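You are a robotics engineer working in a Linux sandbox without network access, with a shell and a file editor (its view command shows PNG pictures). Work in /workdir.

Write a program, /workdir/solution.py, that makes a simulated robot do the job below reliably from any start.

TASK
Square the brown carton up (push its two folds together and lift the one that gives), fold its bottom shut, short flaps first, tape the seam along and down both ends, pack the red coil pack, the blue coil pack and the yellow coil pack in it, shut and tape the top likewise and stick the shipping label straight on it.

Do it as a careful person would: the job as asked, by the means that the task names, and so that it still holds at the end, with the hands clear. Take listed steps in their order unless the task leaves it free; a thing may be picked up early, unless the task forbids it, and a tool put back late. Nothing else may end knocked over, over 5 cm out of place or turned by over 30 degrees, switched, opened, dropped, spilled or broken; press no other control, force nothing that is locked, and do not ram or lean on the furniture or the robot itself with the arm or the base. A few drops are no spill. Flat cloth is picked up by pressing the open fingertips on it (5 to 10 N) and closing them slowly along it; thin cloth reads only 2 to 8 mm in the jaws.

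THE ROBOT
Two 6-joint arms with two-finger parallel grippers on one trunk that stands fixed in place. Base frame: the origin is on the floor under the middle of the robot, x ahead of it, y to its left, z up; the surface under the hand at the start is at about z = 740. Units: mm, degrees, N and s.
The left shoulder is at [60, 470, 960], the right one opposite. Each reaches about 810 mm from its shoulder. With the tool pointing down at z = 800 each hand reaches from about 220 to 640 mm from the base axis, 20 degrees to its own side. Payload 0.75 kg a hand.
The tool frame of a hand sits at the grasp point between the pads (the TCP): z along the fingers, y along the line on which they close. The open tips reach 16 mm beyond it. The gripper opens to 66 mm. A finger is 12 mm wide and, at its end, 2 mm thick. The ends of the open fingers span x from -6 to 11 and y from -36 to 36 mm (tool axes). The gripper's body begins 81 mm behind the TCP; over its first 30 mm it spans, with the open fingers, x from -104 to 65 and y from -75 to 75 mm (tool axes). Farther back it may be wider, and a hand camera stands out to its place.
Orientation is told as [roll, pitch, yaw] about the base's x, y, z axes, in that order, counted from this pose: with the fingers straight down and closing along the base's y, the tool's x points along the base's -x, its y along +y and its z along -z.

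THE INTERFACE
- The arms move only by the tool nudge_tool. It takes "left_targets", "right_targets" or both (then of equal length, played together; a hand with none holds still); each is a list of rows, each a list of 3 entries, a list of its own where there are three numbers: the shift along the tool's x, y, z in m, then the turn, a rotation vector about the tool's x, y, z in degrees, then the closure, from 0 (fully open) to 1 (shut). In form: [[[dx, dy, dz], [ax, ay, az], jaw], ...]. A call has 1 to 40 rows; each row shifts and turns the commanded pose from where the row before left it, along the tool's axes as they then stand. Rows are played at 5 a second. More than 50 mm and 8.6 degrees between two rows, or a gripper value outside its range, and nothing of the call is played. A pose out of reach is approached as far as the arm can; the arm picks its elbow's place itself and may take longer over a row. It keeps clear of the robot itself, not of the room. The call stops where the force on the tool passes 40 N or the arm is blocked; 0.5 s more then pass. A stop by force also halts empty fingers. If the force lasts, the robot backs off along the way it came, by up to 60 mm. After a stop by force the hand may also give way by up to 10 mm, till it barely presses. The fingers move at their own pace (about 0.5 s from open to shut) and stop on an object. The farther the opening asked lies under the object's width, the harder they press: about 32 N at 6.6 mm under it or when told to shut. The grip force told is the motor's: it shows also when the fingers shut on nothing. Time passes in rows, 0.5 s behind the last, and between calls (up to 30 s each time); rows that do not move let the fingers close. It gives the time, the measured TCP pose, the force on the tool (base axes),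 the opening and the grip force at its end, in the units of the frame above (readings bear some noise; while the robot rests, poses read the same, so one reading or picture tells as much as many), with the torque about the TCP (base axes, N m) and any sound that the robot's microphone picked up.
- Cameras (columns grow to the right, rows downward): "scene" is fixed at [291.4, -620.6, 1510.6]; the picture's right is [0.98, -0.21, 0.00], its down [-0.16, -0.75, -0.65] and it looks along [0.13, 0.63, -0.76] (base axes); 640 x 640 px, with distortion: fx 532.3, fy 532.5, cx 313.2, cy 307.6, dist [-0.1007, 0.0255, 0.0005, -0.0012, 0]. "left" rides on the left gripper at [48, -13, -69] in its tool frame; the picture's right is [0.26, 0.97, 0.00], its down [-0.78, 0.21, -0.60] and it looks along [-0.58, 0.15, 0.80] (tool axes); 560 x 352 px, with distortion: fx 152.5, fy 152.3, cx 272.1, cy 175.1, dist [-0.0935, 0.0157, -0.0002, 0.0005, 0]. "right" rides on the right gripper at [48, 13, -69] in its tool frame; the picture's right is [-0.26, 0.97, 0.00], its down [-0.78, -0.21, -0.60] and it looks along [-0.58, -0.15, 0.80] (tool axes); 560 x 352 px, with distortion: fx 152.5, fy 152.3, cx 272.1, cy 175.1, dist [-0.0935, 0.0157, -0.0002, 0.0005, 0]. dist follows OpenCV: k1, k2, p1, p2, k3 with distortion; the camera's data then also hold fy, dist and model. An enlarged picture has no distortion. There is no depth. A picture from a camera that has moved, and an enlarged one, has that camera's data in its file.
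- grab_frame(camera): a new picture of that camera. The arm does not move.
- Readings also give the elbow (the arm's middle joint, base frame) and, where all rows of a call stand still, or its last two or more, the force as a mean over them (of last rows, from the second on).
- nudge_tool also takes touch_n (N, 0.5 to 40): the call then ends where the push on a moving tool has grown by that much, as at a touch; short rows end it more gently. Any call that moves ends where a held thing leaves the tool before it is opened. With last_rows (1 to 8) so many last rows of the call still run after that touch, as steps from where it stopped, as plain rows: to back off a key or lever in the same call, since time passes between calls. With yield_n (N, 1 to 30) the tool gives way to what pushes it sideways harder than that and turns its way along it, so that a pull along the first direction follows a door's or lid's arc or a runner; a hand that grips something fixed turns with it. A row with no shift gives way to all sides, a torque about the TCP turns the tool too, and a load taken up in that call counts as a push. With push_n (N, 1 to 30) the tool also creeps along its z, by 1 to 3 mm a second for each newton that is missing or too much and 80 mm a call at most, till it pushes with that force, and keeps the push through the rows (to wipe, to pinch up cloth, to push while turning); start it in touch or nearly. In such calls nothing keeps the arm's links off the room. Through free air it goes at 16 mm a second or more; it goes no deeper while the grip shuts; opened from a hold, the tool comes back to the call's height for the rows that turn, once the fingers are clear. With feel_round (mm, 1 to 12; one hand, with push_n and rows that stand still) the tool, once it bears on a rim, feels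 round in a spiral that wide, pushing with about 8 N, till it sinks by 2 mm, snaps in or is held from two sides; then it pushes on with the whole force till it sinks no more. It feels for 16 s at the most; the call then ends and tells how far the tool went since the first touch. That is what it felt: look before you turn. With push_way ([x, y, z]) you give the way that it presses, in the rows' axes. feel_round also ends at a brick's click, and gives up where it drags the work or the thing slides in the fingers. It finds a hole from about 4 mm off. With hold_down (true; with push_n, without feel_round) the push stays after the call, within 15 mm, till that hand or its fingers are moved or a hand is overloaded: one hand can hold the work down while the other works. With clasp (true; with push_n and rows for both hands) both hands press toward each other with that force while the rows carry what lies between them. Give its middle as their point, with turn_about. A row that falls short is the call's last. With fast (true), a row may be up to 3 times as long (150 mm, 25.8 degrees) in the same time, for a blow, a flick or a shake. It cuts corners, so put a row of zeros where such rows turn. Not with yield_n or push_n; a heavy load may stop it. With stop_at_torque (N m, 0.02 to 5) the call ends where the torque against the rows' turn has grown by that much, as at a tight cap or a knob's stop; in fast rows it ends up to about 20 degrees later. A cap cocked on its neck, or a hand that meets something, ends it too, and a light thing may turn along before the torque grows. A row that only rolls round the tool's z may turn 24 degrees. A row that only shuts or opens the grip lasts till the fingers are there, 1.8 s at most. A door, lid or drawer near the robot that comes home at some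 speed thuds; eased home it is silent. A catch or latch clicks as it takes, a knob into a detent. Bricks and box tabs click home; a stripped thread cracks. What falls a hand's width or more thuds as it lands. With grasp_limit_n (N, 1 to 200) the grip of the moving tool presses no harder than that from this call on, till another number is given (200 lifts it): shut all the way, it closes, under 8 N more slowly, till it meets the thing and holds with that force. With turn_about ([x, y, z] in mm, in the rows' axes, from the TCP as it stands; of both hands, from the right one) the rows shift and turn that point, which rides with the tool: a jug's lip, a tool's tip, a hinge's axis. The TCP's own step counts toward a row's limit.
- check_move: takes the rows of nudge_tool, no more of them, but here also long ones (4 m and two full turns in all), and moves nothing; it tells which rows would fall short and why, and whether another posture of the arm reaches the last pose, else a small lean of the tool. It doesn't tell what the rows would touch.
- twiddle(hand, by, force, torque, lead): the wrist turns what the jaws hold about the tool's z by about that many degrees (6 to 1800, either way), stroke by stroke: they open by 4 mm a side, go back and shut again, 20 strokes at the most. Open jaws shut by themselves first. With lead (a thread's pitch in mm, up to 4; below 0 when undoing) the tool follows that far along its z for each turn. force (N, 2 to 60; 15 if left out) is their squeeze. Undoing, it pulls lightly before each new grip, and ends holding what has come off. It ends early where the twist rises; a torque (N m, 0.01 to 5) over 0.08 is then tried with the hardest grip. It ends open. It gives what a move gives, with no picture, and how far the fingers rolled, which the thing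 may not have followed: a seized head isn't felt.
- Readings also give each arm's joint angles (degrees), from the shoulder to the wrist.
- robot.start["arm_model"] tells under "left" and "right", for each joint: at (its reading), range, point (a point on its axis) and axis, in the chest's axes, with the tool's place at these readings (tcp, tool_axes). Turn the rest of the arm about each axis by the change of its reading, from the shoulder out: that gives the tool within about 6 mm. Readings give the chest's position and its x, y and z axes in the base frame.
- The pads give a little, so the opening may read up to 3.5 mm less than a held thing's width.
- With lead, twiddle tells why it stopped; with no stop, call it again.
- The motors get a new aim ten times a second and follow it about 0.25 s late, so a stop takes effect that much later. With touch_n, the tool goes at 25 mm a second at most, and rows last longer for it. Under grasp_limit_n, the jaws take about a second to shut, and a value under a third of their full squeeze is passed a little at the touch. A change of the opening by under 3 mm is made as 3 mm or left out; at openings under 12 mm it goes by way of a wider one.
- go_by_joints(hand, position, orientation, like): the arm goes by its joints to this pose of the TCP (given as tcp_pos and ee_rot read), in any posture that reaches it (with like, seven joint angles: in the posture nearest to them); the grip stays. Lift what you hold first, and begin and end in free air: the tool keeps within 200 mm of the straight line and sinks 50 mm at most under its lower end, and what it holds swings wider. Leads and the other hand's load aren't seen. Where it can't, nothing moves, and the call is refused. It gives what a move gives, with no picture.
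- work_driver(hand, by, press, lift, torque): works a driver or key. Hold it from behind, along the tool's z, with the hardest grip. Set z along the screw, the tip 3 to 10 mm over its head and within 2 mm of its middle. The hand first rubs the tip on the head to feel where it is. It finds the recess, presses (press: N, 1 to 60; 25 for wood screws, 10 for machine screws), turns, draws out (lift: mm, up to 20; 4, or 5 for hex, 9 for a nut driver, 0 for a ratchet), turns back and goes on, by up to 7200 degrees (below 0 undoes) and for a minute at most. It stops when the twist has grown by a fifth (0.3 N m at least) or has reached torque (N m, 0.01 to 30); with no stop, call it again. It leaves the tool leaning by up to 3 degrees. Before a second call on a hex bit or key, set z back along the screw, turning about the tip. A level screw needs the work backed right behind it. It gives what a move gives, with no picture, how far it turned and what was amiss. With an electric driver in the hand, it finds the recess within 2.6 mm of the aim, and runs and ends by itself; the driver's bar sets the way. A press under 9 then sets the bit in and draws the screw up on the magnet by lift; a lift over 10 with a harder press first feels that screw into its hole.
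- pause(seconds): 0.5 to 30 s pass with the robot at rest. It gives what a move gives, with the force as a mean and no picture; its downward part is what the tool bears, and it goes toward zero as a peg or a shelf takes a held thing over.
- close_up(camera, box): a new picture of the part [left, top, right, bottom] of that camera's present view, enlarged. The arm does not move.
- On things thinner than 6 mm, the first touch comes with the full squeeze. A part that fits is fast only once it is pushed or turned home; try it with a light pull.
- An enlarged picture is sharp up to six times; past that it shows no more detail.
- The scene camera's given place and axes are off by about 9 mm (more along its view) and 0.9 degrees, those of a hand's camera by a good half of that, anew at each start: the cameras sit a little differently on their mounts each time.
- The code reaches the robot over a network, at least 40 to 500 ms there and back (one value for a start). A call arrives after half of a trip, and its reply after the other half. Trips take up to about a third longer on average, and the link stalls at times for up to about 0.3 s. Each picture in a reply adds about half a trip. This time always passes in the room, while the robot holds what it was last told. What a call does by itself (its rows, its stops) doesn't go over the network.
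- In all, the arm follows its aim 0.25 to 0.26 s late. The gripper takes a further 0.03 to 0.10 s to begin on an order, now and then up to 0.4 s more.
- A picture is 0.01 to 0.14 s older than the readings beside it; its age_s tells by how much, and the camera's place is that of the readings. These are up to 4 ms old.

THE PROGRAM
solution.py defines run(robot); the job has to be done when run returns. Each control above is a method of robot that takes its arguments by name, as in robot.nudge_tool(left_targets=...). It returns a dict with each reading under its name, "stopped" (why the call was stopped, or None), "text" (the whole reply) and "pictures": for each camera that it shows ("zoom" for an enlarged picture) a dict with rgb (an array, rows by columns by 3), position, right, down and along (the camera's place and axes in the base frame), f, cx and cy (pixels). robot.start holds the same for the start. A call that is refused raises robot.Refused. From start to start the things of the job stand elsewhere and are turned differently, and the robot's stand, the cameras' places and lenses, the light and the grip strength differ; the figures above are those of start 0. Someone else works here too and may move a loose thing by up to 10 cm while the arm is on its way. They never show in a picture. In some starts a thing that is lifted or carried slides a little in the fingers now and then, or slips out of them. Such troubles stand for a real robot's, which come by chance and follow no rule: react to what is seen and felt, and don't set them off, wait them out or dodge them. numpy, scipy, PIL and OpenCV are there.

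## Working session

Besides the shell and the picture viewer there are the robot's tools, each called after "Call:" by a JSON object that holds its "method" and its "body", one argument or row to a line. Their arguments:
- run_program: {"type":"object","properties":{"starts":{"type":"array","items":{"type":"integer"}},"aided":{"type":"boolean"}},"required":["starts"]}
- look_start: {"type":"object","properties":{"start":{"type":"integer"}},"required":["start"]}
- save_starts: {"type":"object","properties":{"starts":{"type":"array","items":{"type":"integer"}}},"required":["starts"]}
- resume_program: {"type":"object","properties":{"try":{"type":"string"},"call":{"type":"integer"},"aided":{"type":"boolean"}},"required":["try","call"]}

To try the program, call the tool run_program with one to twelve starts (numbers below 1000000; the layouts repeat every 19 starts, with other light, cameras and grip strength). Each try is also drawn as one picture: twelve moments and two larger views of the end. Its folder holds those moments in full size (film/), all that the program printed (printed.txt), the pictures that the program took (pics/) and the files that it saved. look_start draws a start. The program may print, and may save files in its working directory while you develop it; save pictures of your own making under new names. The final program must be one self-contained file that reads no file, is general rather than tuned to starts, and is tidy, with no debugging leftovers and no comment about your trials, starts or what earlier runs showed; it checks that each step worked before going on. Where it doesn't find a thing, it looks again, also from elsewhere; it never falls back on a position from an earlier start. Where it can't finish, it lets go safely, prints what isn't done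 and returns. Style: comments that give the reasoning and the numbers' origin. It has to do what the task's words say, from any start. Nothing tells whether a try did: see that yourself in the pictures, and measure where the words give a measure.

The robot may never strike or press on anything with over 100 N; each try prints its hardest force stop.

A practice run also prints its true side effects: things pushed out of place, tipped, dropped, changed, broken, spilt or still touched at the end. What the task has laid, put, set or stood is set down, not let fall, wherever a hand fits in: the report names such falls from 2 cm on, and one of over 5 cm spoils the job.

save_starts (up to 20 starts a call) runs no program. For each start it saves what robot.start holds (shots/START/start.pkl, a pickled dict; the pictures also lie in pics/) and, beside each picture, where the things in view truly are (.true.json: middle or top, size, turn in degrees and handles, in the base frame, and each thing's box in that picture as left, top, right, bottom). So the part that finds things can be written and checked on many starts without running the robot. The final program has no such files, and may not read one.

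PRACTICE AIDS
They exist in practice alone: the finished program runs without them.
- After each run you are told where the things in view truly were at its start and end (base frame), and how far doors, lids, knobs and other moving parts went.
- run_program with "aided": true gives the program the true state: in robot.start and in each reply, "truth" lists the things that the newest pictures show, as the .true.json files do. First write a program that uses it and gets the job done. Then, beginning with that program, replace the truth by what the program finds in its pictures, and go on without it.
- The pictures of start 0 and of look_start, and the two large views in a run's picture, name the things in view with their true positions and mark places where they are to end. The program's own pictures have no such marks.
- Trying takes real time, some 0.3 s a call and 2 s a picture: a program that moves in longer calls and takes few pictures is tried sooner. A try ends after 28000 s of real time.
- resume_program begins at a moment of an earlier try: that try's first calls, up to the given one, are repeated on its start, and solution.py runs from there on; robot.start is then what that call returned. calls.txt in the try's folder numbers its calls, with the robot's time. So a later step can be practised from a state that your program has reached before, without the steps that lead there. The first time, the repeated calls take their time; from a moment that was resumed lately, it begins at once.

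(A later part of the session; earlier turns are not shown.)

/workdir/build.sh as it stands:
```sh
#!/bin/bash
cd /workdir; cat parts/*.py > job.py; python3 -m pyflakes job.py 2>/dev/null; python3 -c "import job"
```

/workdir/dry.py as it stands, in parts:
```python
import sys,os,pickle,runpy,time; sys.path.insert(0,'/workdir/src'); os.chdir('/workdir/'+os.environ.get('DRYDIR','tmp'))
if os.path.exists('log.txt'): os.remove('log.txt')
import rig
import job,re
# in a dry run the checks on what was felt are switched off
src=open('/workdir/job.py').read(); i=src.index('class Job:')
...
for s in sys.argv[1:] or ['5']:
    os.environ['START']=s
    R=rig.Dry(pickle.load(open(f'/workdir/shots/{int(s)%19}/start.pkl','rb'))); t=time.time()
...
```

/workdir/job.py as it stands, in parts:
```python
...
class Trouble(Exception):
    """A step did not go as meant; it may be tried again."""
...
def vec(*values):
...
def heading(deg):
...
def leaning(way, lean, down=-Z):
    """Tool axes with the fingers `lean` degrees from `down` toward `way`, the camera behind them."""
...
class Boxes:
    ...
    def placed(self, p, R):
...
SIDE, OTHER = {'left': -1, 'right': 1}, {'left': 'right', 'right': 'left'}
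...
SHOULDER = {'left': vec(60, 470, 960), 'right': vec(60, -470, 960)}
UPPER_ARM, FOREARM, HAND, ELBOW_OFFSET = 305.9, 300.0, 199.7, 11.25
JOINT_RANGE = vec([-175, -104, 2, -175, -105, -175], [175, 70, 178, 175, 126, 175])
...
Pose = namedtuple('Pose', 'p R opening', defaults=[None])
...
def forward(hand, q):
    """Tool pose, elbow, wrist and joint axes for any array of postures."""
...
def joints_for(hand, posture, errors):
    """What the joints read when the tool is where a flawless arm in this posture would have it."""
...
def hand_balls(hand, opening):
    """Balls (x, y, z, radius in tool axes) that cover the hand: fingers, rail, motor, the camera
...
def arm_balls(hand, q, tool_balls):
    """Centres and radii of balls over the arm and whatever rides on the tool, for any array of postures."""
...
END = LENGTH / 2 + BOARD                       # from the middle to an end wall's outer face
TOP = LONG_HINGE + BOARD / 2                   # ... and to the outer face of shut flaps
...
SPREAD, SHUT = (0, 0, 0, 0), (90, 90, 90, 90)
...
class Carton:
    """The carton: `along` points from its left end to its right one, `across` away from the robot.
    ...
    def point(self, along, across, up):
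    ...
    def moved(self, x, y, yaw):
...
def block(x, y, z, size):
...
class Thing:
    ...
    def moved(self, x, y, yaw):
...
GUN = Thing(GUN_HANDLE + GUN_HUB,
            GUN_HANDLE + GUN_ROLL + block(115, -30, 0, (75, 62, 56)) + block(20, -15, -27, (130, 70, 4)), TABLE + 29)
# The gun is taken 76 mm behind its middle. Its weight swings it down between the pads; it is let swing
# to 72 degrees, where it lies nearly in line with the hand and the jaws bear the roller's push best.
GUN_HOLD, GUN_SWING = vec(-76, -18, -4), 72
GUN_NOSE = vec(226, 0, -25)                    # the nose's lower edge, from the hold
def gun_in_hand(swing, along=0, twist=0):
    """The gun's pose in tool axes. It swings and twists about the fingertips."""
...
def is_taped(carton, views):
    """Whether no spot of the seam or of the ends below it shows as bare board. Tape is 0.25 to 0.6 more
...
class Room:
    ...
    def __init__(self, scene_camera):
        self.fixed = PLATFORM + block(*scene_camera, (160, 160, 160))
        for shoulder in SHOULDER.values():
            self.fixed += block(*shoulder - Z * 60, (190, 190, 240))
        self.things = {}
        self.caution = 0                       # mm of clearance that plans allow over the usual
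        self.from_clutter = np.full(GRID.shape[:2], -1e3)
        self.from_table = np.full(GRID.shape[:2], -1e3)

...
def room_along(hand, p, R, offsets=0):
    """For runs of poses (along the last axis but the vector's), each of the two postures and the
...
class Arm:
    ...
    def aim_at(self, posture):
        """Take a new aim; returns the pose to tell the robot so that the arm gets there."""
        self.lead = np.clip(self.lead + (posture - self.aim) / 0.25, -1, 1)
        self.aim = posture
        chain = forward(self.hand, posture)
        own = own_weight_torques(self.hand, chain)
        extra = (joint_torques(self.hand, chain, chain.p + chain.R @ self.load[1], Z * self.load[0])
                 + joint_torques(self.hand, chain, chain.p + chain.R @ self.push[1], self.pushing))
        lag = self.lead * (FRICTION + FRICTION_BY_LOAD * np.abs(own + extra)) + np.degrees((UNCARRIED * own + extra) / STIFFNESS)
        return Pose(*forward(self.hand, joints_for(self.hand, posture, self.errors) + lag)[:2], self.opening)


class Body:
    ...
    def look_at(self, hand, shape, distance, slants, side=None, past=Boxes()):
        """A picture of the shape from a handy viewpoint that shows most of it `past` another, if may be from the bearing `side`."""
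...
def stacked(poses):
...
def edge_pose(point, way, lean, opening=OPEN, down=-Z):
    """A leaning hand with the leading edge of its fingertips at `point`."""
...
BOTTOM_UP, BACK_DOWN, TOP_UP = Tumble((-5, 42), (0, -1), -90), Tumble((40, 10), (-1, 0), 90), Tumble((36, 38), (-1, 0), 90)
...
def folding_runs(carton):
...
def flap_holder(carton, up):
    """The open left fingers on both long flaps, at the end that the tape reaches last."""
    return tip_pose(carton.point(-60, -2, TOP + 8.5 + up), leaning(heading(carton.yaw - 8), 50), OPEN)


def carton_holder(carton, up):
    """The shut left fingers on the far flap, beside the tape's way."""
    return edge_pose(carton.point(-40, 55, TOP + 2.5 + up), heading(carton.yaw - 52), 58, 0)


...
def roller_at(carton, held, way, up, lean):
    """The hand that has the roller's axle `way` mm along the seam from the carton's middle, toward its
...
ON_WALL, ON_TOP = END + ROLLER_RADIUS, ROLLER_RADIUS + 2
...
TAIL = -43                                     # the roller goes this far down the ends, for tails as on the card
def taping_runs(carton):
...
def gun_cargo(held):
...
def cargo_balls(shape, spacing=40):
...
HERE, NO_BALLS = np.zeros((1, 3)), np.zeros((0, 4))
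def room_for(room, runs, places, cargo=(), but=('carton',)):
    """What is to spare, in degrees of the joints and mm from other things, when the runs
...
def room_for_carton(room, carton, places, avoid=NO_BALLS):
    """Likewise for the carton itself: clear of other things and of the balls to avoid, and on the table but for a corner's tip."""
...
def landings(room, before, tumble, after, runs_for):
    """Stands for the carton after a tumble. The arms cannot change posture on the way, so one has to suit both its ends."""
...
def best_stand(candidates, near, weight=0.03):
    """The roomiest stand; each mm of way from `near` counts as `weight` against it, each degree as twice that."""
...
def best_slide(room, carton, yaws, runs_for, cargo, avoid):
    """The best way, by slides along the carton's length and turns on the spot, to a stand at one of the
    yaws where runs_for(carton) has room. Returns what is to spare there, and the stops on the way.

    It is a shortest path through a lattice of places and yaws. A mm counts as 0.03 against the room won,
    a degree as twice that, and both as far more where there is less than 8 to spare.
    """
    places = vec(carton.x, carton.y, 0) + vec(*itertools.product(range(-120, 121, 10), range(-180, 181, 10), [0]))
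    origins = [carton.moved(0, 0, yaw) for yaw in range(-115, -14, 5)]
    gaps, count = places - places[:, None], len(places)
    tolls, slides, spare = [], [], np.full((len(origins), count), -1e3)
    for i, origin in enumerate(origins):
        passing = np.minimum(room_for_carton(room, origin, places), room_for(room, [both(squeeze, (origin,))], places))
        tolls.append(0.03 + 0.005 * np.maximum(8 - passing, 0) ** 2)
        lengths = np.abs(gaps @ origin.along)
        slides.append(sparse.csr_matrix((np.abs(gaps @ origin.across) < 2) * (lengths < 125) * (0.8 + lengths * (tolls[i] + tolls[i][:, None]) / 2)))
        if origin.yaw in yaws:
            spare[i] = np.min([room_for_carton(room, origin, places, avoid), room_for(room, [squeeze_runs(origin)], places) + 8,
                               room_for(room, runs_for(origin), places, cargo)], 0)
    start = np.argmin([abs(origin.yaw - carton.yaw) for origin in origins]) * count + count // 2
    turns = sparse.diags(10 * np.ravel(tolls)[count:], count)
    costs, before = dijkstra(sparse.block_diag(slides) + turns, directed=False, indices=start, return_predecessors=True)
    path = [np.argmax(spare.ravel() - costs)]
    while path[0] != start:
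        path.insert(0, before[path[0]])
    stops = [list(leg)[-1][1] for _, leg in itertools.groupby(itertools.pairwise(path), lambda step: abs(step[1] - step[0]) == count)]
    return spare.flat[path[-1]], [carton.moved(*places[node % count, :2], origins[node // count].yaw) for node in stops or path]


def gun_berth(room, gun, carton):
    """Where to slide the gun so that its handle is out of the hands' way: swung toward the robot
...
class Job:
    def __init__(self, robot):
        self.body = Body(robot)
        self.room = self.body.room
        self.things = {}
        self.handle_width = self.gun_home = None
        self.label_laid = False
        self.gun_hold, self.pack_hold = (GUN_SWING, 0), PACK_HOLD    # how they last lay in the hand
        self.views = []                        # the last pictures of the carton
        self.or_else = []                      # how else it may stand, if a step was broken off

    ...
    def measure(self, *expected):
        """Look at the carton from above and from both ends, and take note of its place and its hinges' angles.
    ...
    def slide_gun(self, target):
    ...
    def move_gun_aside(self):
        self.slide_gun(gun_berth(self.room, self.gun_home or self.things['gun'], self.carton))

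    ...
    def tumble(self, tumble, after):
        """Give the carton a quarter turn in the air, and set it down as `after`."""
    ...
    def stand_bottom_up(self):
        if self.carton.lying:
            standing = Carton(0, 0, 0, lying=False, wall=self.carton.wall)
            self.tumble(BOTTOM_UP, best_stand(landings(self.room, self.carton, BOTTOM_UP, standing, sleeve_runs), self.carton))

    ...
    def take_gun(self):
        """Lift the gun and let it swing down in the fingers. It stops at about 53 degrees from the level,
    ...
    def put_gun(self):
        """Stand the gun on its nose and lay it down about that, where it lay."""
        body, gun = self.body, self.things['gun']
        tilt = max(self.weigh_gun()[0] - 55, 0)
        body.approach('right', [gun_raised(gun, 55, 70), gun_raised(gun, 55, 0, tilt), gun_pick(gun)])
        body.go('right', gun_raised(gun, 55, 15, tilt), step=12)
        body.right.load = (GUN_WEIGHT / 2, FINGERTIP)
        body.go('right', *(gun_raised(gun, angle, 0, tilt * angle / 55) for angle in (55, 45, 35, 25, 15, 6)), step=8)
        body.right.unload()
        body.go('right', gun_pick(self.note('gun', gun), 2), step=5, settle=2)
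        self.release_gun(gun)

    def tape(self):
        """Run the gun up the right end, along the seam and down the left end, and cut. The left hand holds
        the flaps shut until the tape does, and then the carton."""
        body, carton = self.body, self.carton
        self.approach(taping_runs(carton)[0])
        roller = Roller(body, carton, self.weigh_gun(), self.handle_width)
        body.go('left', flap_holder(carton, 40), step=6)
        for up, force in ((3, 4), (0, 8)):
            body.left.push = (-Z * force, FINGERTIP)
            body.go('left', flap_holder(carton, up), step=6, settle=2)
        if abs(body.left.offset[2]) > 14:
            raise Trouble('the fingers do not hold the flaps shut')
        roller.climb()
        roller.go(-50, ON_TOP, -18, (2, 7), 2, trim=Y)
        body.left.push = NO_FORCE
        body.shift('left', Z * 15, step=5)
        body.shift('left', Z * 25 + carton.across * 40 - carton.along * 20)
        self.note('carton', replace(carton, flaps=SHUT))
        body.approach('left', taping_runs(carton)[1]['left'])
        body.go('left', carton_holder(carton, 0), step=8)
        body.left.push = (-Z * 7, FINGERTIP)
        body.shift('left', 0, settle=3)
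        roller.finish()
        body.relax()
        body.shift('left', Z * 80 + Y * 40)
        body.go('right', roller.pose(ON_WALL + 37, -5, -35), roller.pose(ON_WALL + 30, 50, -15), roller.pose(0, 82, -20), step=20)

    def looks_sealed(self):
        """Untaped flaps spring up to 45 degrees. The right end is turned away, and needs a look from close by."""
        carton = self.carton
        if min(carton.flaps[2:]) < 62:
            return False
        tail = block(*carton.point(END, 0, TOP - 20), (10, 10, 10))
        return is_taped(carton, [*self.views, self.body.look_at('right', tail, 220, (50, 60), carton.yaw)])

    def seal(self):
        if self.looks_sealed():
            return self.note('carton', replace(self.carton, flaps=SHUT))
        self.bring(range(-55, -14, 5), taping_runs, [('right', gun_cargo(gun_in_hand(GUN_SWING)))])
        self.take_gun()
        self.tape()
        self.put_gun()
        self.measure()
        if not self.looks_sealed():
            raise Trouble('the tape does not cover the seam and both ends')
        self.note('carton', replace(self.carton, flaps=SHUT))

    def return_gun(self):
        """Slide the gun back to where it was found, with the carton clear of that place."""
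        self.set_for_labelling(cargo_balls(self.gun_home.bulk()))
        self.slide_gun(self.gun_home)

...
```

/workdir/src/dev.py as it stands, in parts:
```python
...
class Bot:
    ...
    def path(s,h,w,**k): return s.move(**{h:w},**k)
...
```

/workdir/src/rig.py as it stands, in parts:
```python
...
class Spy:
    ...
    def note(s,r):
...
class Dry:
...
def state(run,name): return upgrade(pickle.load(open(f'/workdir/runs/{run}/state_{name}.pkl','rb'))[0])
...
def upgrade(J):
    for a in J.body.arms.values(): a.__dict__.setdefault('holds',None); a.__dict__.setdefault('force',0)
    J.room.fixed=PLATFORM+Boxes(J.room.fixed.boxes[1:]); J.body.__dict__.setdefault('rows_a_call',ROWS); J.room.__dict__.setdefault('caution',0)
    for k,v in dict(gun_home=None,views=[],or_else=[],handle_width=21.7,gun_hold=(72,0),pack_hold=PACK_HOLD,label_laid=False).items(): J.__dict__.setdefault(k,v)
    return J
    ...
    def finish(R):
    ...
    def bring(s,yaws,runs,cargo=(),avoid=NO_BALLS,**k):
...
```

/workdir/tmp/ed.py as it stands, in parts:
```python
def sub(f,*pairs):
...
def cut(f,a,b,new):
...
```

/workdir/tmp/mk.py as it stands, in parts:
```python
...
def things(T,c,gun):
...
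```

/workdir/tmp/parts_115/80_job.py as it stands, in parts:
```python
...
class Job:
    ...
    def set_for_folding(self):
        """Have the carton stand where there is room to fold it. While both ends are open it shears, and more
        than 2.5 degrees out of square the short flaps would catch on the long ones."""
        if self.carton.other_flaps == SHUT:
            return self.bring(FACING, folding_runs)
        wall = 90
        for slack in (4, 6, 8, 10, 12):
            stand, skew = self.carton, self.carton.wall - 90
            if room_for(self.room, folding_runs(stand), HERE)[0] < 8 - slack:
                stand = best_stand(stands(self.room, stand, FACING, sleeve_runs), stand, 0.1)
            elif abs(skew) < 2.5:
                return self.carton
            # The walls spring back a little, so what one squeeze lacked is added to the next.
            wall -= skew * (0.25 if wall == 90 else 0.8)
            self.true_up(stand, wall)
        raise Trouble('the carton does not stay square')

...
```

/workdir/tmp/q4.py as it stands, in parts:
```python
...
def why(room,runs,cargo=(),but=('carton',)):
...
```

```bash
cd /workdir; cat > tmp/s4.py <<'E'
import sys; sys.path.insert(0,'/workdir/tmp')
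from q4 import *
J=state('115_start4013','s14'); c=J.carton; room=J.room; print(J.body.right.errors[:6].round(1),J.body.left.errors[:6].round(1))
for x,y,yaw in ((401,-104,-33),(390,-100,-30),(390,-100,-25),(390,-80,-25),(380,-80,-20),(400,-80,-20),(400,-100,-20),(420,-100,-20),(340,-240,-50)):
    k=c.moved(x,y,yaw); R=taping_runs(k); poses=R[0]['right']; q,r=room_along('right',*stacked(poses)); b=r.argmax()
    print(x,y,yaw,why(room,R,cargo),room_for_carton(room,k,HERE).round()); print('   bend',q[b][:,4].round(),'elbow',q[b][:,2].round(),'q0',q[b][:,0].round(),'q1',q[b][:,1].round())
k=c.moved(401,-104,-33)
for sw in (60,66,72,78,84,90):
    held=gun_in_hand(sw); print(sw,[room_along('right',*stacked([roller_at(k,held,*r)]))[1].max().round() for r in ((-ON_WALL,TAIL,3),(-ON_WALL,ON_TOP,-3),(85,ON_TOP,-40),(ON_WALL,ON_TOP,-52),(ON_WALL,ON_TOP,-60),(ON_WALL,TAIL,-55),(ON_WALL,TAIL,-60))])
E
python3 tmp/s4.py
```

```text
[ 0.4  0.   0.  -2.5  0.4  1.3] [ 0.6 -0.1 -0.1 -4.5 -0.6  5. ]
401 -104 -33 ['-9 rjoint p5 q1 w76', '-3 r label p0 b83', '17 ljoint p1 q1 w22'] [22.]
   bend [ 88.  82.  89.  76.  92. 110. 105.  92.] elbow [43. 52. 44. 69. 60. 32. 41. 56.] q0 [24. 26. 30. 52. 86. 99. 99. 92.] q1 [36. 32. 29. 15. 29. 56. 57. 36.]
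390 -100 -30 ['0 rjoint p0 q1 w75', '9 r label p0 b83', '15 r fixed p6 b53'] [22.]
   bend [ 89.  83.  89.  75.  90. 106. 102.  89.] elbow [41. 51. 44. 71. 66. 44. 50. 62.] q0 [ 25.  27.  31.  53.  88. 101. 101.  94.] q1 [37. 32. 29. 14. 26. 49. 52. 33.]
390 -100 -25 ['-14 rjoint p0 q2 w73', '12 r fixed p7 b77', '19 ljoint p1 q1 w24'] [22.]
   bend [ 96.  88.  93.  73.  85. 100.  95.  84.] elbow [27. 43. 36. 72. 75. 62. 67. 74.] q0 [ 25.  27.  31.  53.  89. 104. 104.  95.] q1 [45. 37. 34. 13. 20. 40. 43. 26.]
390 -80 -25 ['-30 rjoint p0 q2 w75', '12 r fixed p7 b77', '21 ljoint p1 q1 w26'] [22.]
   bend [103.  90.  97.  75.  87. 102.  97.  86.] elbow [11. 36. 26. 67. 69. 53. 58. 66.] q0 [ 27.  29.  33.  54.  89. 103. 103.  95.] q1 [53. 41. 39. 17. 24. 45. 48. 30.]
380 -80 -20 ['-30 rjoint p0 q2 w73', '-3 r fixed p7 b77', '15 ljoint p1 q5 w20'] [22.]
   bend [103.  94. 101.  73.  82.  97.  92.  81.] elbow [11. 30. 20. 70. 78. 68. 72. 77.] q0 [ 29.  30.  34.  54.  91. 106. 106.  98.] q1 [53. 44. 43. 15. 18. 36. 40. 24.]
400 -80 -20 ['-30 rjoint p0 q2 w74', '14 r fixed p6 b53', '16 ljoint p1 q5 w21'] [22.]
   bend [103. 102. 104.  74.  80.  94.  90.  79.] elbow [11. 11. 11. 66. 78. 70. 74. 78.] q0 [ 28.  29.  33.  52.  89. 104. 104.  95.] q1 [54. 54. 48. 17. 18. 35. 39. 23.]
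400 -100 -20 ['-30 rjoint p0 q2 w72', '14 r fixed p6 b53', '14 ljoint p1 q5 w19'] [22.]
   bend [104. 100. 105.  72.  79.  93.  89.  78.] elbow [11. 17. 11. 71. 84. 77. 81. 84.] q0 [ 26.  27.  31.  51.  89. 105. 105.  95.] q1 [54. 51. 47. 14. 14. 31. 36. 19.]
420 -100 -20 ['-30 rjoint p0 q2 w73', '15 ljoint p1 q1 w20', '26 r fixed p6 b86'] [18.]
   bend [103. 103. 105.  73.  77.  91.  87.  76.] elbow [11. 11. 11. 67. 83. 78. 82. 84.] q0 [ 25.  27.  30.  49.  86. 103. 103.  93.] q1 [54. 54. 48. 17. 14. 30. 35. 19.]
340 -240 -50 ['6 r fixed p7 b77', '7 rjoint p5 q4 w68', '9 ljoint p0 q1 w44'] [6.]
   bend [ 71.  68.  75.  75.  99. 119. 113.  97.] elbow [ 95.  99.  92. 100.  78.  48.  54.  72.] q0 [ 6.  9. 15. 49. 87. 97. 97. 92.] q1 [  1.  -1.  -5. -10.  18.  47.  50.  27.]
60 [np.float64(28.0), np.float64(23.0), np.float64(36.0), np.float64(22.0), np.float64(17.0), np.float64(26.0), np.float64(22.0)]
66 [np.float64(20.0), np.float64(14.0), np.float64(28.0), np.float64(12.0), np.float64(6.0), np.float64(17.0), np.float64(12.0)]
72 [np.float64(11.0), np.float64(3.0), np.float64(19.0), np.float64(-0.0), np.float64(-9.0), np.float64(6.0), np.float64(-0.0)]
78 [np.float64(-1.0), np.float64(-14.0), np.float64(9.0), np.float64(-26.0), np.float64(-30.0), np.float64(-9.0), np.float64(-24.0)]
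84 [np.float64(-29.0), np.float64(-30.0), np.float64(-4.0), np.float64(-30.0), np.float64(-30.0), np.float64(-30.0), np.float64(-30.0)]
90 [np.float64(-30.0), np.float64(-30.0), np.float64(-30.0), np.float64(-30.0), np.float64(-30.0), np.float64(-30.0), np.float64(-30.0)]
```

```bash
cd /workdir; grep -h "tape \[" runs/11[015]_*/log.txt | sed 's/.*tape \(\[[^]]*\]\).*/\1/' | tr '\n' ' '; echo; grep -h "~ tapi" runs/115_*/log.txt | tr '\n' ' '; sed -n 271,295p parts/40_seeing.py
```

```text
[70. -6.] [71. -3.] [70.  4.] [72. -1.] [70.  2.] [69.  5.] [65.  4.] [77.  0.] [71.  5.] [71. -2.] [72.  1.] [71.  5.] [72. -7.] [72. -9.] [73. -1.] [73. -4.] [72. -7.] [72.  4.] [73. -4.] [70.  4.] [71. -4.] [72. -0.] [72.  4.] [72. -4.] [71. -1.] [73.  5.] [72. -4.] [70. -0.] [69. -2.] [70.  0.] [69.  3.] [72. -1.] [72. -1.] [71.  2.] [72.  1.] [70. -4.] [70. -1.] [71.  6.] [70. -4.] [71. -2.] [71. -2.] [71.  1.] [70.  5.] [70.  5.] [71. -2.] [71. -4.] [73. -2.] [76.  2.] [ 71. -11.] [73. -9.] [72. -1.] [74. -6.] [72.  1.] [72.  1.] [70.  2.] [72.  7.] [72.  8.] [72. -5.] [70. -2.] [73. -0.] [67.  5.] [70.  6.] [72.  5.] 
def find_held_gun(view):
    """The gun's swing in the right hand and how far it has slid along, as that hand's camera shows; None if it shows no gun."""
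    def form_for(values):
        return GUN.form.placed(*gun_in_hand(*values)[:2]).placed(*view.tool[:2])

    def overlap(values):
        covered = form_for(values).miss(view.origin, rays) < 0
        return (covered & red[rows, cols]).sum() / (covered | red[rows, cols]).sum()

    # The hub is dull in the shade, so here all counts as red that is redder than board and tape.
    red = view.lit & (view.hues @ vec(1, 0.8) > 0.11)
    rows, cols = np.multiply(np.nonzero(view.lit[::4, ::4]), 4)
    rays = view.sights(np.c_[cols, rows].astype(float)) @ view.axes.T
    swing = max(range(24, 92, 3), key=lambda swing: overlap([swing]))
    guess = max(itertools.product(range(swing - 6, swing + 7, 2), range(-16, 17, 8)), key=overlap)
    if overlap(guess) < 0.5:
        return None
    outline = view.outline(red, view.lit & ~red, form_for(guess), 12)
    return tuple(fit_outlines(lambda values: [form_for(values)], (*guess, 0), (4, 5, 3), [[outline]], 8).values[:2])


def find_held_pack(view, colour, expected):
    """How the hand holds a pack, in the terms of PACK_HOLD, as its camera shows; None if it shows no such pack."""
    def form_for(values):
        return PACK.form.placed(*pack_in_hand(*values)[:2]).placed(*view.tool[:2])
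```

```bash
cd /workdir; cat > tmp/s5.py <<'E'
import sys; sys.path.insert(0,'/workdir/tmp')
from q4 import *
J=state('115_start4013','s14'); c=J.carton
held=gun_in_hand(70); cg=cargo_balls(GUN.body.placed(held.p,held.R),20)
rs=[(w,ON_TOP,l) for w,l in ((-50,-18),(-10,-24),(25,-30),(70,-38),(100,-42),(100,-55),(ON_WALL,-60))]+[(ON_WALL,TAIL,l) for l in (-60,-45,-30)]+[(ON_WALL+37,TAIL+10,-40)]
for a,n,dy,lean in ((-40,55,-52,58),(-60,55,-52,58),(-80,55,-52,58),(-80,55,-45,58),(-80,58,-45,54),(-80,55,-52,52),(-80,55,-38,58),(-90,58,-48,56)):
    out=[]
    for x,y,yaw in ((364,-246,-52),(401,-104,-33),(365,-185,-35),(415,-197,-41),(384,-236,-47)):
      for z in (0,1):
        k=replace(c.moved(x,y,yaw),other_flaps=SHUT if z==0 else (0,0,0,0))
        if z and yaw!=-35: continue
        P=[edge_pose(k.point(a,n,TOP+2.5+up),heading(k.yaw+dy),lean,0) for up in (40,0)]
        q,r=room_along('left',*stacked(P)); ql=q[r.argmax()][1]; pl,rl=arm_balls('left',ql,hand_balls('left',0))
        q2,r2=room_along('right',*stacked([roller_at(k,held,*s) for s in rs])); pr,rr=arm_balls('right',q2[r2.argmax()],np.vstack([hand_balls('right',22),cg]))
        d=(np.linalg.norm(pr[:,:,None]-pl,axis=-1)-rr[:,None]-rl)
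        out.append(f'{r.max():3.0f} (q1 {ql[1]:.0f} w{ql[4]:.0f}) clr {d.min():3.0f}')
    print(a,n,dy,lean,' | '.join(out))
E
python3 tmp/s5.py
```

```text
-40 55 -52 58 -11 (q1 69 w53) clr  31 |  28 (q1 38 w33) clr  31 |  23 (q1 45 w28) clr  31 |  24 (q1 37 w29) clr  31 |  14 (q1 56 w40) clr  31 |  -0 (q1 64 w46) clr  31
-60 55 -52 58   5 (q1 61 w49) clr  27 |  28 (q1 36 w33) clr  27 |  22 (q1 42 w27) clr  27 |  23 (q1 34 w28) clr  27 |  19 (q1 51 w38) clr  27 |  12 (q1 58 w43) clr  27
-80 55 -52 58  14 (q1 56 w46) clr  29 |  27 (q1 33 w33) clr  29 |  21 (q1 39 w27) clr  29 |  22 (q1 31 w27) clr  29 |  22 (q1 48 w37) clr  29 |  17 (q1 53 w41) clr  29
-80 55 -45 58  18 (q1 52 w38) clr  21 |  21 (q1 31 w28) clr  21 |  14 (q1 38 w21) clr  21 |  14 (q1 29 w19) clr  21 |  24 (q1 45 w29) clr  21 |  20 (q1 50 w33) clr  21
-80 58 -45 54  18 (q1 52 w38) clr  20 |  18 (q1 30 w24) clr  20 |  13 (q1 37 w18) clr  20 |  14 (q1 29 w19) clr  20 |  24 (q1 45 w29) clr  20 |  20 (q1 50 w34) clr  20
-80 55 -52 52  11 (q1 56 w48) clr  28 |  24 (q1 32 w29) clr  28 |  19 (q1 38 w24) clr  28 |  23 (q1 31 w28) clr  28 |  23 (q1 47 w37) clr  28 |  17 (q1 53 w42) clr  28
-80 55 -38 58  20 (q1 50 w29) clr   8 |  15 (q1 30 w24) clr   8 |   7 (q1 37 w15) clr   8 |   5 (q1 28 w10) clr   8 |  17 (q1 43 w22) clr   8 |  20 (q1 48 w25) clr   8
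-90 58 -48 56  18 (q1 52 w41) clr  28 |  22 (q1 30 w29) clr  28 |  16 (q1 36 w22) clr  28 |  17 (q1 28 w22) clr  28 |  26 (q1 44 w32) clr  28 |  21 (q1 49 w36) clr  28
```

```bash
cd /workdir; cat tmp/ed.py | head -30; python3 - <<'E'
import sys; sys.path.insert(0,'/workdir/tmp')
from ed import *
sub('30',("# to 72 degrees, where","# to 70 degrees, where"),("vec(-76, -18, -4), 72","vec(-76, -18, -4), 70"))
sub('50',("""        for shoulder in SHOULDER.values():
            self.fixed += block(*shoulder - Z * 60, (190, 190, 240))""","""        for shoulder in SHOULDER.values():     # the robot keeps a hand 120 mm from the axis of an arm's foot
            self.fixed += block(*shoulder - Z * 60, (240, 240, 240))"""))
sub('60',("""        return Pose(*forward(self.hand, joints_for(self.hand, posture, self.errors) + lag)[:2], self.opening)""",
"""        # A lead past a joint's end would make the robot break the move off.
        told = np.clip(joints_for(self.hand, posture, self.errors) + lag, JOINT_RANGE[0] + 0.5, JOINT_RANGE[1] - 0.5)
        return Pose(*forward(self.hand, told)[:2], self.opening)"""),
("""                    if np.abs(posture - track[-1][0]).max() > 70 or posture[2] < ELBOW_OFFSET + 8 \\
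                            or (np.clip(posture, *JOINT_RANGE) != posture).any():""",
"""                    beyond = np.abs(np.clip(posture, *JOINT_RANGE + arm.errors[:6]) - posture).max()
                    if np.abs(posture - track[-1][0]).max() > 70 or posture[2] < ELBOW_OFFSET + 8 or beyond > 1:"""))
sub('70',("carton.point(-60, -2, TOP + 8.5 + up), leaning(heading(carton.yaw - 8), 50)","carton.point(-80, -2, TOP + 8.5 + up), leaning(heading(carton.yaw - 8), 53)"),
("carton.point(-40, 55, TOP + 2.5 + up)","carton.point(-80, 55, TOP + 2.5 + up)"),
("np.maximum(8 - passing, 0)","np.maximum(5 - passing, 0)"),("there is less than 8 to spare","there is less than 5 to spare"))
sub('80',("self.handle_width = self.gun_home = None\n        self.label_laid = False","self.handle_width = self.gun_home = self.berth = None\n        self.tape_cut = self.label_laid = False"),
("        self.slide_gun(gun_berth(self.room, self.gun_home or self.things['gun'], self.carton))","        self.berth = gun_berth(self.room, self.gun_home or self.things['gun'], self.carton)\n        self.slide_gun(self.berth)"),
('''about that, where it lay."""
        body, gun = self.body, self.things['gun']''','''about that, in its berth."""
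        body, gun = self.body, self.berth'''),
("""            standing = Carton(0, 0, 0, lying=False, wall=self.carton.wall)
            self.tumble(BOTTOM_UP, best_stand(landings(self.room, self.carton, BOTTOM_UP, standing, sleeve_runs), self.carton))""",
"""            stand = best_stand(landings(self.room, self.carton, BOTTOM_UP, Carton(0, 0, 0, lying=False), sleeve_runs), self.carton)
            self.tumble(BOTTOM_UP, replace(stand, wall=self.carton.wall))"""),
("""        roller.finish()
""","""        roller.finish()
        self.tape_cut = True
"""))
cut('80',"    def looks_sealed(self):","    def return_gun(self):",'''    def looks_sealed(self):
        """Untaped flaps spring up to 45 degrees. Each end needs a look from close by."""
        carton = self.carton
        if not self.tape_cut or min(carton.flaps[2:]) < 62:
            return False
        tails = [self.body.look_at(hand, block(*carton.point(side * END, 0, TOP - 20), (10, 10, 10)), 220, (50, 60), carton.yaw + 90 - 90 * side)
                 for hand, side in SIDE.items()]
        return is_taped(carton, self.views + tails)

    def seal(self):
        if not self.looks_sealed():
            self.tape_cut = False
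            self.bring(range(-55, -14, 5), taping_runs, [('right', gun_cargo(gun_in_hand(GUN_SWING)))])
            self.take_gun()
            self.tape()
            self.put_gun()
            self.measure()
            if not self.looks_sealed():
                raise Trouble('the tape does not cover the seam and both ends')
        self.tape_cut = False
        self.note('carton', replace(self.carton, flaps=SHUT))

''')
E
sed -i 's/dict(gun_home=None,/dict(tape_cut=False,berth=J.things.get("gun"),gun_home=None,/; s/J.room.fixed=PLATFORM+Boxes(J.room.fixed.boxes\[1:\]);/J.room.fixed=Room(J.room.fixed.boxes[1][0]).fixed;/' src/rig.py; grep -n "def upgrade" -A4 src/rig.py | cut -c1-200; ./build.sh; cat tmp/r3.py
```

```text
def sub(f,*pairs):
    f='/workdir/parts/'+[n for n in __import__('os').listdir('/workdir/parts') if n.startswith(f)][0]; s=open(f).read()
    for a,b in pairs:
        assert s.count(a)==1,(f,a,s.count(a)); s=s.replace(a,b)
    open(f,'w').write(s)
def cut(f,a,b,new):
    f='/workdir/parts/'+[n for n in __import__('os').listdir('/workdir/parts') if n.startswith(f)][0]; s=open(f).read()
    assert s.count(a)==1,(f,a,s.count(a)); i=s.index(a); j=s.index(b,i+1) if b else len(s); open(f,'w').write(s[:i]+new+s[j:])
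160:def upgrade(J):
161-    for a in J.body.arms.values(): a.__dict__.setdefault('holds',None); a.__dict__.setdefault('force',0)
162-    J.room.fixed=Room(J.room.fixed.boxes[1][0]).fixed; J.body.__dict__.setdefault('rows_a_call',ROWS); J.room.__dict__.setdefault('caution',0)
163-    for k,v in dict(tape_cut=False,berth=J.things.get("gun"),gun_home=None,views=[],or_else=[],handle_width=21.7,gun_hold=(72,0),pack_hold=PACK_HOLD,label_laid=False).items(): J.__dict__.setdefaul
164-    return J
import sys; sys.path.insert(0,'/workdir/src')
from rig import *
from q4 import why
def runs(carton): return [*squaring_runs(carton), clasp_runs(opened(carton), BOTTOM_UP, 0)]
done={}
for f in sorted(glob.glob('/workdir/runs/1*/state_s2.pkl'),reverse=True):
    r=f.split('/')[3]; k=int(r.split('start')[1])%19
    if k in done or not os.path.exists(f.replace('s2','s1')) or k%2!=int(sys.argv[1]): continue
    done[k]=r; J=state(r,'s1'); old=state(r,'s2').things['gun']
    t=time.time(); g=J.things['gun']; b=gun_berth(J.room,g,J.carton); J.note('gun',b); c=J.carton; t1=time.time()-t; seq=[]
    for slack in range(3,11):
        there,run,after=best_push(J.room,c,runs)
        if run is None or room_for(J.room,runs(c),HERE)[0]>min(there,16)-slack: break
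        c=after; seq.append(f'{c.x:.0f},{c.y:.0f},{c.yaw:.0f}')
    print(k,f'gun {g.x:.0f},{g.y:.0f},{g.yaw:.0f} old {old.x:.0f},{old.y:.0f},{old.yaw:.0f} new {b.x:.0f},{b.y:.0f},{b.yaw:.0f} | {J.carton.x:.0f},{J.carton.y:.0f},{J.carton.yaw:.0f}',seq,f'{there:.0f}',why(J.room,runs(c))[:2],f'{t1:.0f}s {time.time()-t:.0f}s',flush=True)
```

```bash
cd /workdir; sed -i 's/tape_cut/tape_laid/g' parts/80_job.py src/rig.py; python3 - <<'E'
import sys; sys.path.insert(0,'/workdir/tmp')
from ed import *
sub('80',("""            stand, skew = self.carton, self.carton.wall - 90
            if room_for(self.room, folding_runs(stand), HERE)[0] < 8 - slack:""","""            stand, skew = replace(self.carton, wall=90), self.carton.wall - 90
            if min(room_for(self.room, folding_runs(stand), HERE), room_for_carton(self.room, stand, HERE))[0] < 8 - slack:"""))
E
./build.sh; cat > tmp/s6.py <<'E'
import sys; sys.path.insert(0,'/workdir/tmp')
from q4 import *
done={}
for f in sorted(glob.glob('/workdir/runs/11*/state_s14.pkl'),reverse=True):
    r=f.split('/')[3]; k=int(r.split('start')[1])%19
    if k in done or k%2!=int(sys.argv[1]): continue
    done[k]=r; J=state(r,'s14'); c=J.carton; L=J.things['label']; t=time.time()
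    there,stops=best_slide(J.room,c,range(-55,-14,5),taping_runs,cargo,NO_BALLS); b=stops[-1]
    rng=np.random.default_rng(1); around=[min(room_for(J.room,taping_runs(b.moved(b.x+dx,b.y+dy,b.yaw+da)),HERE,cargo)) for dx,dy,da in rng.normal(0,(3,3,2),(20,3))]
    print(k,f'label {L.x:.0f},{L.y:.0f},{L.yaw:.0f} from {c.x:.0f},{c.y:.0f},{c.yaw:.0f}',len(stops),f'to {b.x:.0f},{b.y:.0f},{b.yaw:.0f} {there:.0f}',why(J.room,taping_runs(b),cargo),np.percentile(around,[10,50]).round(),flush=True)
E
python3 tmp/s6.py 0 > tmp/o0 & python3 tmp/s6.py 1 > tmp/o1; wait; cat tmp/o0 tmp/o1 | sort -n; python3 tmp/r3.py 0 > tmp/o0 & python3 tmp/r3.py 1 > tmp/o1; wait; cat tmp/o0 tmp/o1 | sort -n | cut -c1-220
```

```text
0 label 572,-229,11 from 421,-95,-93 10 to 371,-255,-50 13 ['13 ljoint p1 q1 w44', '13 ljoint p0 q1 w18', '14 rjoint p5 q4 w67'] [11. 12.]
1 label 645,-217,6 from 443,-103,-87 5 to 433,-213,-40 17 ['17 rjoint p0 q4 w68', '17 ljoint p0 q1 w22', '18 ljoint p1 q1 w37'] [14. 16.]
2 label 619,-280,28 from 396,-114,-94 3 to 396,-224,-40 16 ['18 ljoint p0 q1 w25', '20 r label p0 b82', '21 ljoint p1 q1 w33'] [13. 17.]
3 label 589,-366,-10 from 383,-162,-89 4 to 413,-162,-35 13 ['13 rjoint p0 q4 w70', '17 r label p0 b83', '19 ljoint p1 q1 w24'] [10. 13.]
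4 label 533,-285,0 from 398,-104,-93 1 to 398,-104,-30 -3 ['1 rjoint p0 q1 w72', '5 r label p0 b83', '20 r fixed p6 b53'] [-4. -0.]
5 label 621,-305,6 from 438,-98,-88 3 to 408,-138,-35 9 ['9 r label p0 b83', '10 rjoint p5 q1 w71', '17 ljoint p1 q1 w22'] [5. 8.]
6 label 675,-368,18 from 425,-111,-93 3 to 435,-211,-40 15 ['16 rjoint p0 q4 w68', '17 ljoint p0 q1 w22', '18 ljoint p1 q1 w38'] [13. 16.]
7 label 630,-328,0 from 447,-100,-88 3 to 407,-160,-35 15 ['16 rjoint p0 q4 w70', '17 r label p0 b83', '19 ljoint p1 q1 w24'] [12. 16.]
8 label 623,-235,30 from 392,-94,-96 3 to 402,-214,-40 18 ['18 ljoint p1 q1 w23', '22 ljoint p1 q1 w34', '23 rjoint p5 q4 w68'] [17. 19.]
9 label 555,-337,-27 from 443,-103,-88 3 to 413,-133,-35 8 ['8 rjoint p5 q1 w72', '9 r label p0 b83', '17 ljoint p1 q1 w22'] [3. 5.]
10 label 553,-260,-20 from 411,-100,-93 10 to 351,-260,-55 7 ['7 rjoint p5 q4 w65', '9 ljoint p0 q1 w50', '10 ljoint p0 q1 w15'] [3. 7.]
11 label 561,-296,7 from 428,-93,-95 9 to 348,-263,-55 8 ['8 ljoint p0 q1 w49', '8 rjoint p5 q4 w65', '10 ljoint p0 q1 w15'] [4. 8.]
12 label 614,-364,3 from 434,-106,-88 4 to 414,-176,-35 15 ['15 rjoint p0 q4 w69', '18 r label p0 b83', '20 ljoint p1 q1 w25'] [11. 15.]
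13 label 574,-323,-4 from 396,-133,-90 5 to 376,-253,-50 13 ['13 ljoint p1 q1 w45', '13 ljoint p0 q1 w18', '15 rjoint p5 q4 w68'] [ 8. 12.]
14 label 675,-336,14 from 419,-156,-91 3 to 429,-216,-40 17 ['17 ljoint p0 q1 w23', '18 ljoint p1 q1 w37', '19 rjoint p0 q4 w68'] [15. 16.]
15 label 586,-289,-0 from 434,-118,-89 7 to 384,-248,-50 12 ['12 ljoint p0 q1 w17', '12 ljoint p1 q1 w46', '15 rjoint p5 q4 w68'] [10. 12.]
16 label 585,-237,0 from 416,-91,-88 3 to 386,-201,-45 8 ['8 rjoint p5 q4 w69', '11 ljoint p1 q1 w16', '21 r label p0 b80'] [4. 9.]
17 label 582,-290,-0 from 403,-141,-90 7 to 383,-251,-50 11 ['11 ljoint p0 q1 w46', '13 ljoint p0 q1 w18', '15 rjoint p5 q4 w68'] [ 8. 12.]
18 label 580,-231,1 from 428,-78,-88 7 to 378,-208,-45 8 ['11 rjoint p5 q4 w69', '12 ljoint p1 q1 w17', '23 ljoint p1 q1 w39'] [5. 7.]
0 gun 373,-511,-104 old 361,-547,-56 new 329,-565,-54 | 373,-175,-88 ['373,-185,-88'] 18 ['18 rjoint p3 q4 w82', '20 l yellow p2 b3'] 5s 11s
1 gun 398,-506,-98 old 355,-556,-49 new 356,-553,-48 | 383,-147,-102 ['374,-192,-102'] 20 ['14 ljoint p1 q1 w46', '17 rjoint p8 q1 w35'] 4s 10s
2 gun 397,-578,-97 old 340,-618,-47 new 341,-615,-47 | 425,-210,-84 ['404,-213,-76'] 18 ['15 l yellow p2 b3', '18 ljoint p1 q1 w23'] 3s 9s
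3 gun 380,-530,-104 old 347,-567,-55 new 351,-554,-54 | 415,-158,-113 ['393,-148,-95', '389,-188,-77', '395,-216,-77'] 19 ['18 ljoint p1 q1 w23', '24 rjoint p2 q5 w90'] 2s 13s
4 gun 299,-504,-90 old 337,-562,-48 new 325,-556,-56 | 318,-149,-90 ['318,-198,-90'] 13 ['18 rjoint p3 q4 w82', '20 ljoint p1 q1 w25'] 3s 10s
5 gun 354,-565,-89 old 329,-610,-48 new 347,-611,-47 | 424,-216,-83 [] 20 ['15 ljoint p1 q1 w31', '25 rjoint p8 q1 w54'] 4s 6s
6 gun 441,-605,-102 old 476,-624,-102 new 417,-625,-62 | 436,-160,-80 ['441,-185,-80', '411,-190,-80'] 20 ['20 ljoint p1 q1 w25', '22 rjoint p8 q1 w54'] 4s 11s
7 gun 398,-549,-89 old 378,-615,-46 new 376,-615,-47 | 415,-194,-90 ['390,-194,-80', '395,-221,-80'] 20 ['18 l yellow p2 b3', '19 ljoint p1 q1 w26'] 4s 13s
8 gun 390,-453,-102 old 343,-527,-52 new 346,-528,-52 | 414,-134,-108 ['402,-172,-90', '392,-172,-86'] 19 ['15 rjoint p8 q1 w45', '18 rjoint p1 q5 w82'] 3s 11s
9 gun 352,-545,-99 old 342,-561,-49 new 340,-561,-49 | 372,-168,-106 ['368,-181,-100'] 21 ['15 rjoint p8 q1 w35', '18 ljoint p1 q1 w42'] 2s 8s
10 gun 333,-540,-81 old 332,-566,-48 new 347,-564,-47 | 333,-152,-99 [] 20 ['14 rjoint p8 q5 w32', '24 rjoint p1 q4 w76'] 2s 5s
11 gun 396,-533,-91 old 346,-569,-47 new 343,-570,-47 | 387,-183,-84 [] 18 ['19 rjoint p1 q5 w84', '20 l yellow p2 b3'] 3s 6s
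12 gun 364,-548,-91 old 355,-570,-42 new 341,-604,-47 | 384,-201,-99 ['361,-197,-90'] 21 ['18 rjoint p3 q4 w82', '19 l red p2 b3'] 3s 10s
13 gun 328,-515,-96 old 357,-536,-48 new 320,-537,-57 | 403,-116,-97 ['394,-185,-97', '363,-181,-97'] 21 ['14 l yellow p2 b3', '18 rjoint p8 q1 w36'] 2s 11s
14 gun 475,-618,-85 old 439,-661,-46 new 440,-664,-47 | 449,-253,-104 ['405,-241,-87', '387,-242,-80'] 18 ['13 l yellow p2 b21', '16 ljoint p1 q1 w27'] 1s 10s
15 gun 351,-508,-90 old 343,-574,-46 new 344,-574,-47 | 371,-154,-90 ['371,-183,-90'] 21 ['15 l yellow p2 b3', '19 rjoint p3 q4 w81'] 4s 10s
16 gun 350,-456,-90 old 346,-493,-51 new 357,-512,-47 | 370,-101,-90 ['370,-170,-90'] 20 ['17 rjoint p8 q1 w40', '18 r gun p1 b3'] 3s 9s
17 gun 346,-508,-90 old 359,-544,-52 new 354,-564,-47 | 368,-154,-90 ['367,-183,-90'] 21 ['16 l yellow p2 b3', '19 rjoint p3 q4 w81'] 4s 11s
18 gun 348,-452,-89 old 370,-500,-48 new 371,-498,-47 | 365,-96,-90 ['365,-154,-90'] 17 ['12 rjoint p8 q1 w39', '22 rjoint p3 q4 w80'] 3s 8s
```

```bash
cd /workdir; cat dryall.sh; cat tmp/starts; cat src/whole.py; time ./dryall.sh $(cut -d' ' -f5,11 tmp/starts) 2>&1 | cut -c1-250 | tail -20
```

```text
#!/bin/bash
# dryall.sh STARTS : dry runs of the whole job, two at a time
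cd /workdir; ./build.sh; cp src/whole.py solution.py
printf "%s\n" "$@" | timeout 3000 xargs -P2 -I{} sh -c 'mkdir -p tmp/dry{}; DRYDIR=tmp/dry{} OMP_NUM_THREADS=1 OPENBLAS_NUM_THREADS=1 python3 dry.py {} | cut -c1-300 > tmp/dry{}/out.txt'
for s in "$@"; do echo "$((s%19)) $(cat tmp/dry$s/out.txt | sed 's/dry ok, //' | tr '\n' ' ') $(grep -v "^## check\|tape \[\|recover\|GAVE\|===" tmp/dry$s/log.txt | sed 's/^~ //;s/  / /' | uniq | cut -c1-200 | paste -sd'|' | cut -c1-420)"; done
3002 2015 2016 3005 3006 3007 3008 2021 1015 3011 3012 1018 3014 3015 2028 2029 3018 3019 3020import sys; sys.path.insert(0,'/workdir/src')
from rig import *
def run(robot):
    if isinstance(robot,Dry):
        f=sorted(glob.glob(f"/workdir/runs/*_start{os.environ['START']}/state_s1.pkl"))
        J=resume(robot,f[-1].split('/')[3],'s1') if f else resume(robot,'069_start'+os.environ['START'],'survey'); first=1; job.TRIES=1
        rs=job.__dict__.setdefault('_rs',job.relay_spot)
        def spot(room): x=rs(room); log('~ relay',int(x[0])); return x
        job.relay_spot=spot; log('=== start',os.environ['START'])
    else: J=begin(robot); first=0
    watch_bring(J); watch_route(J); watch_tape(J); watch_steps(J,first)
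4 3006 rows 4728 cpu 99.5  tapi 350,-190,-35 13|<lam 330,-140,-90 22|relay 17|relay 22|relay 17|pack 10|relay 17|pack 10|relay 17|pack 10|relay 17|fold 15|tapi 400,-110,-30 -1|labe 390,-70,-80 22|labe 22
10 stick the label on: no clear way for the right arm 3012 rows 4273 cpu 101.6  tapi 360,-190,-35 14|<lam 340,-170,-85 22|relay 18|relay 22|relay 18|pack 15|relay 18|pack 15|relay 18|pack 15|relay 18|fold 10|tapi 350,-260,-55 6|labe -28| route right 
real	1m42.934s
user	3m19.910s
sys	0m0.916s
```

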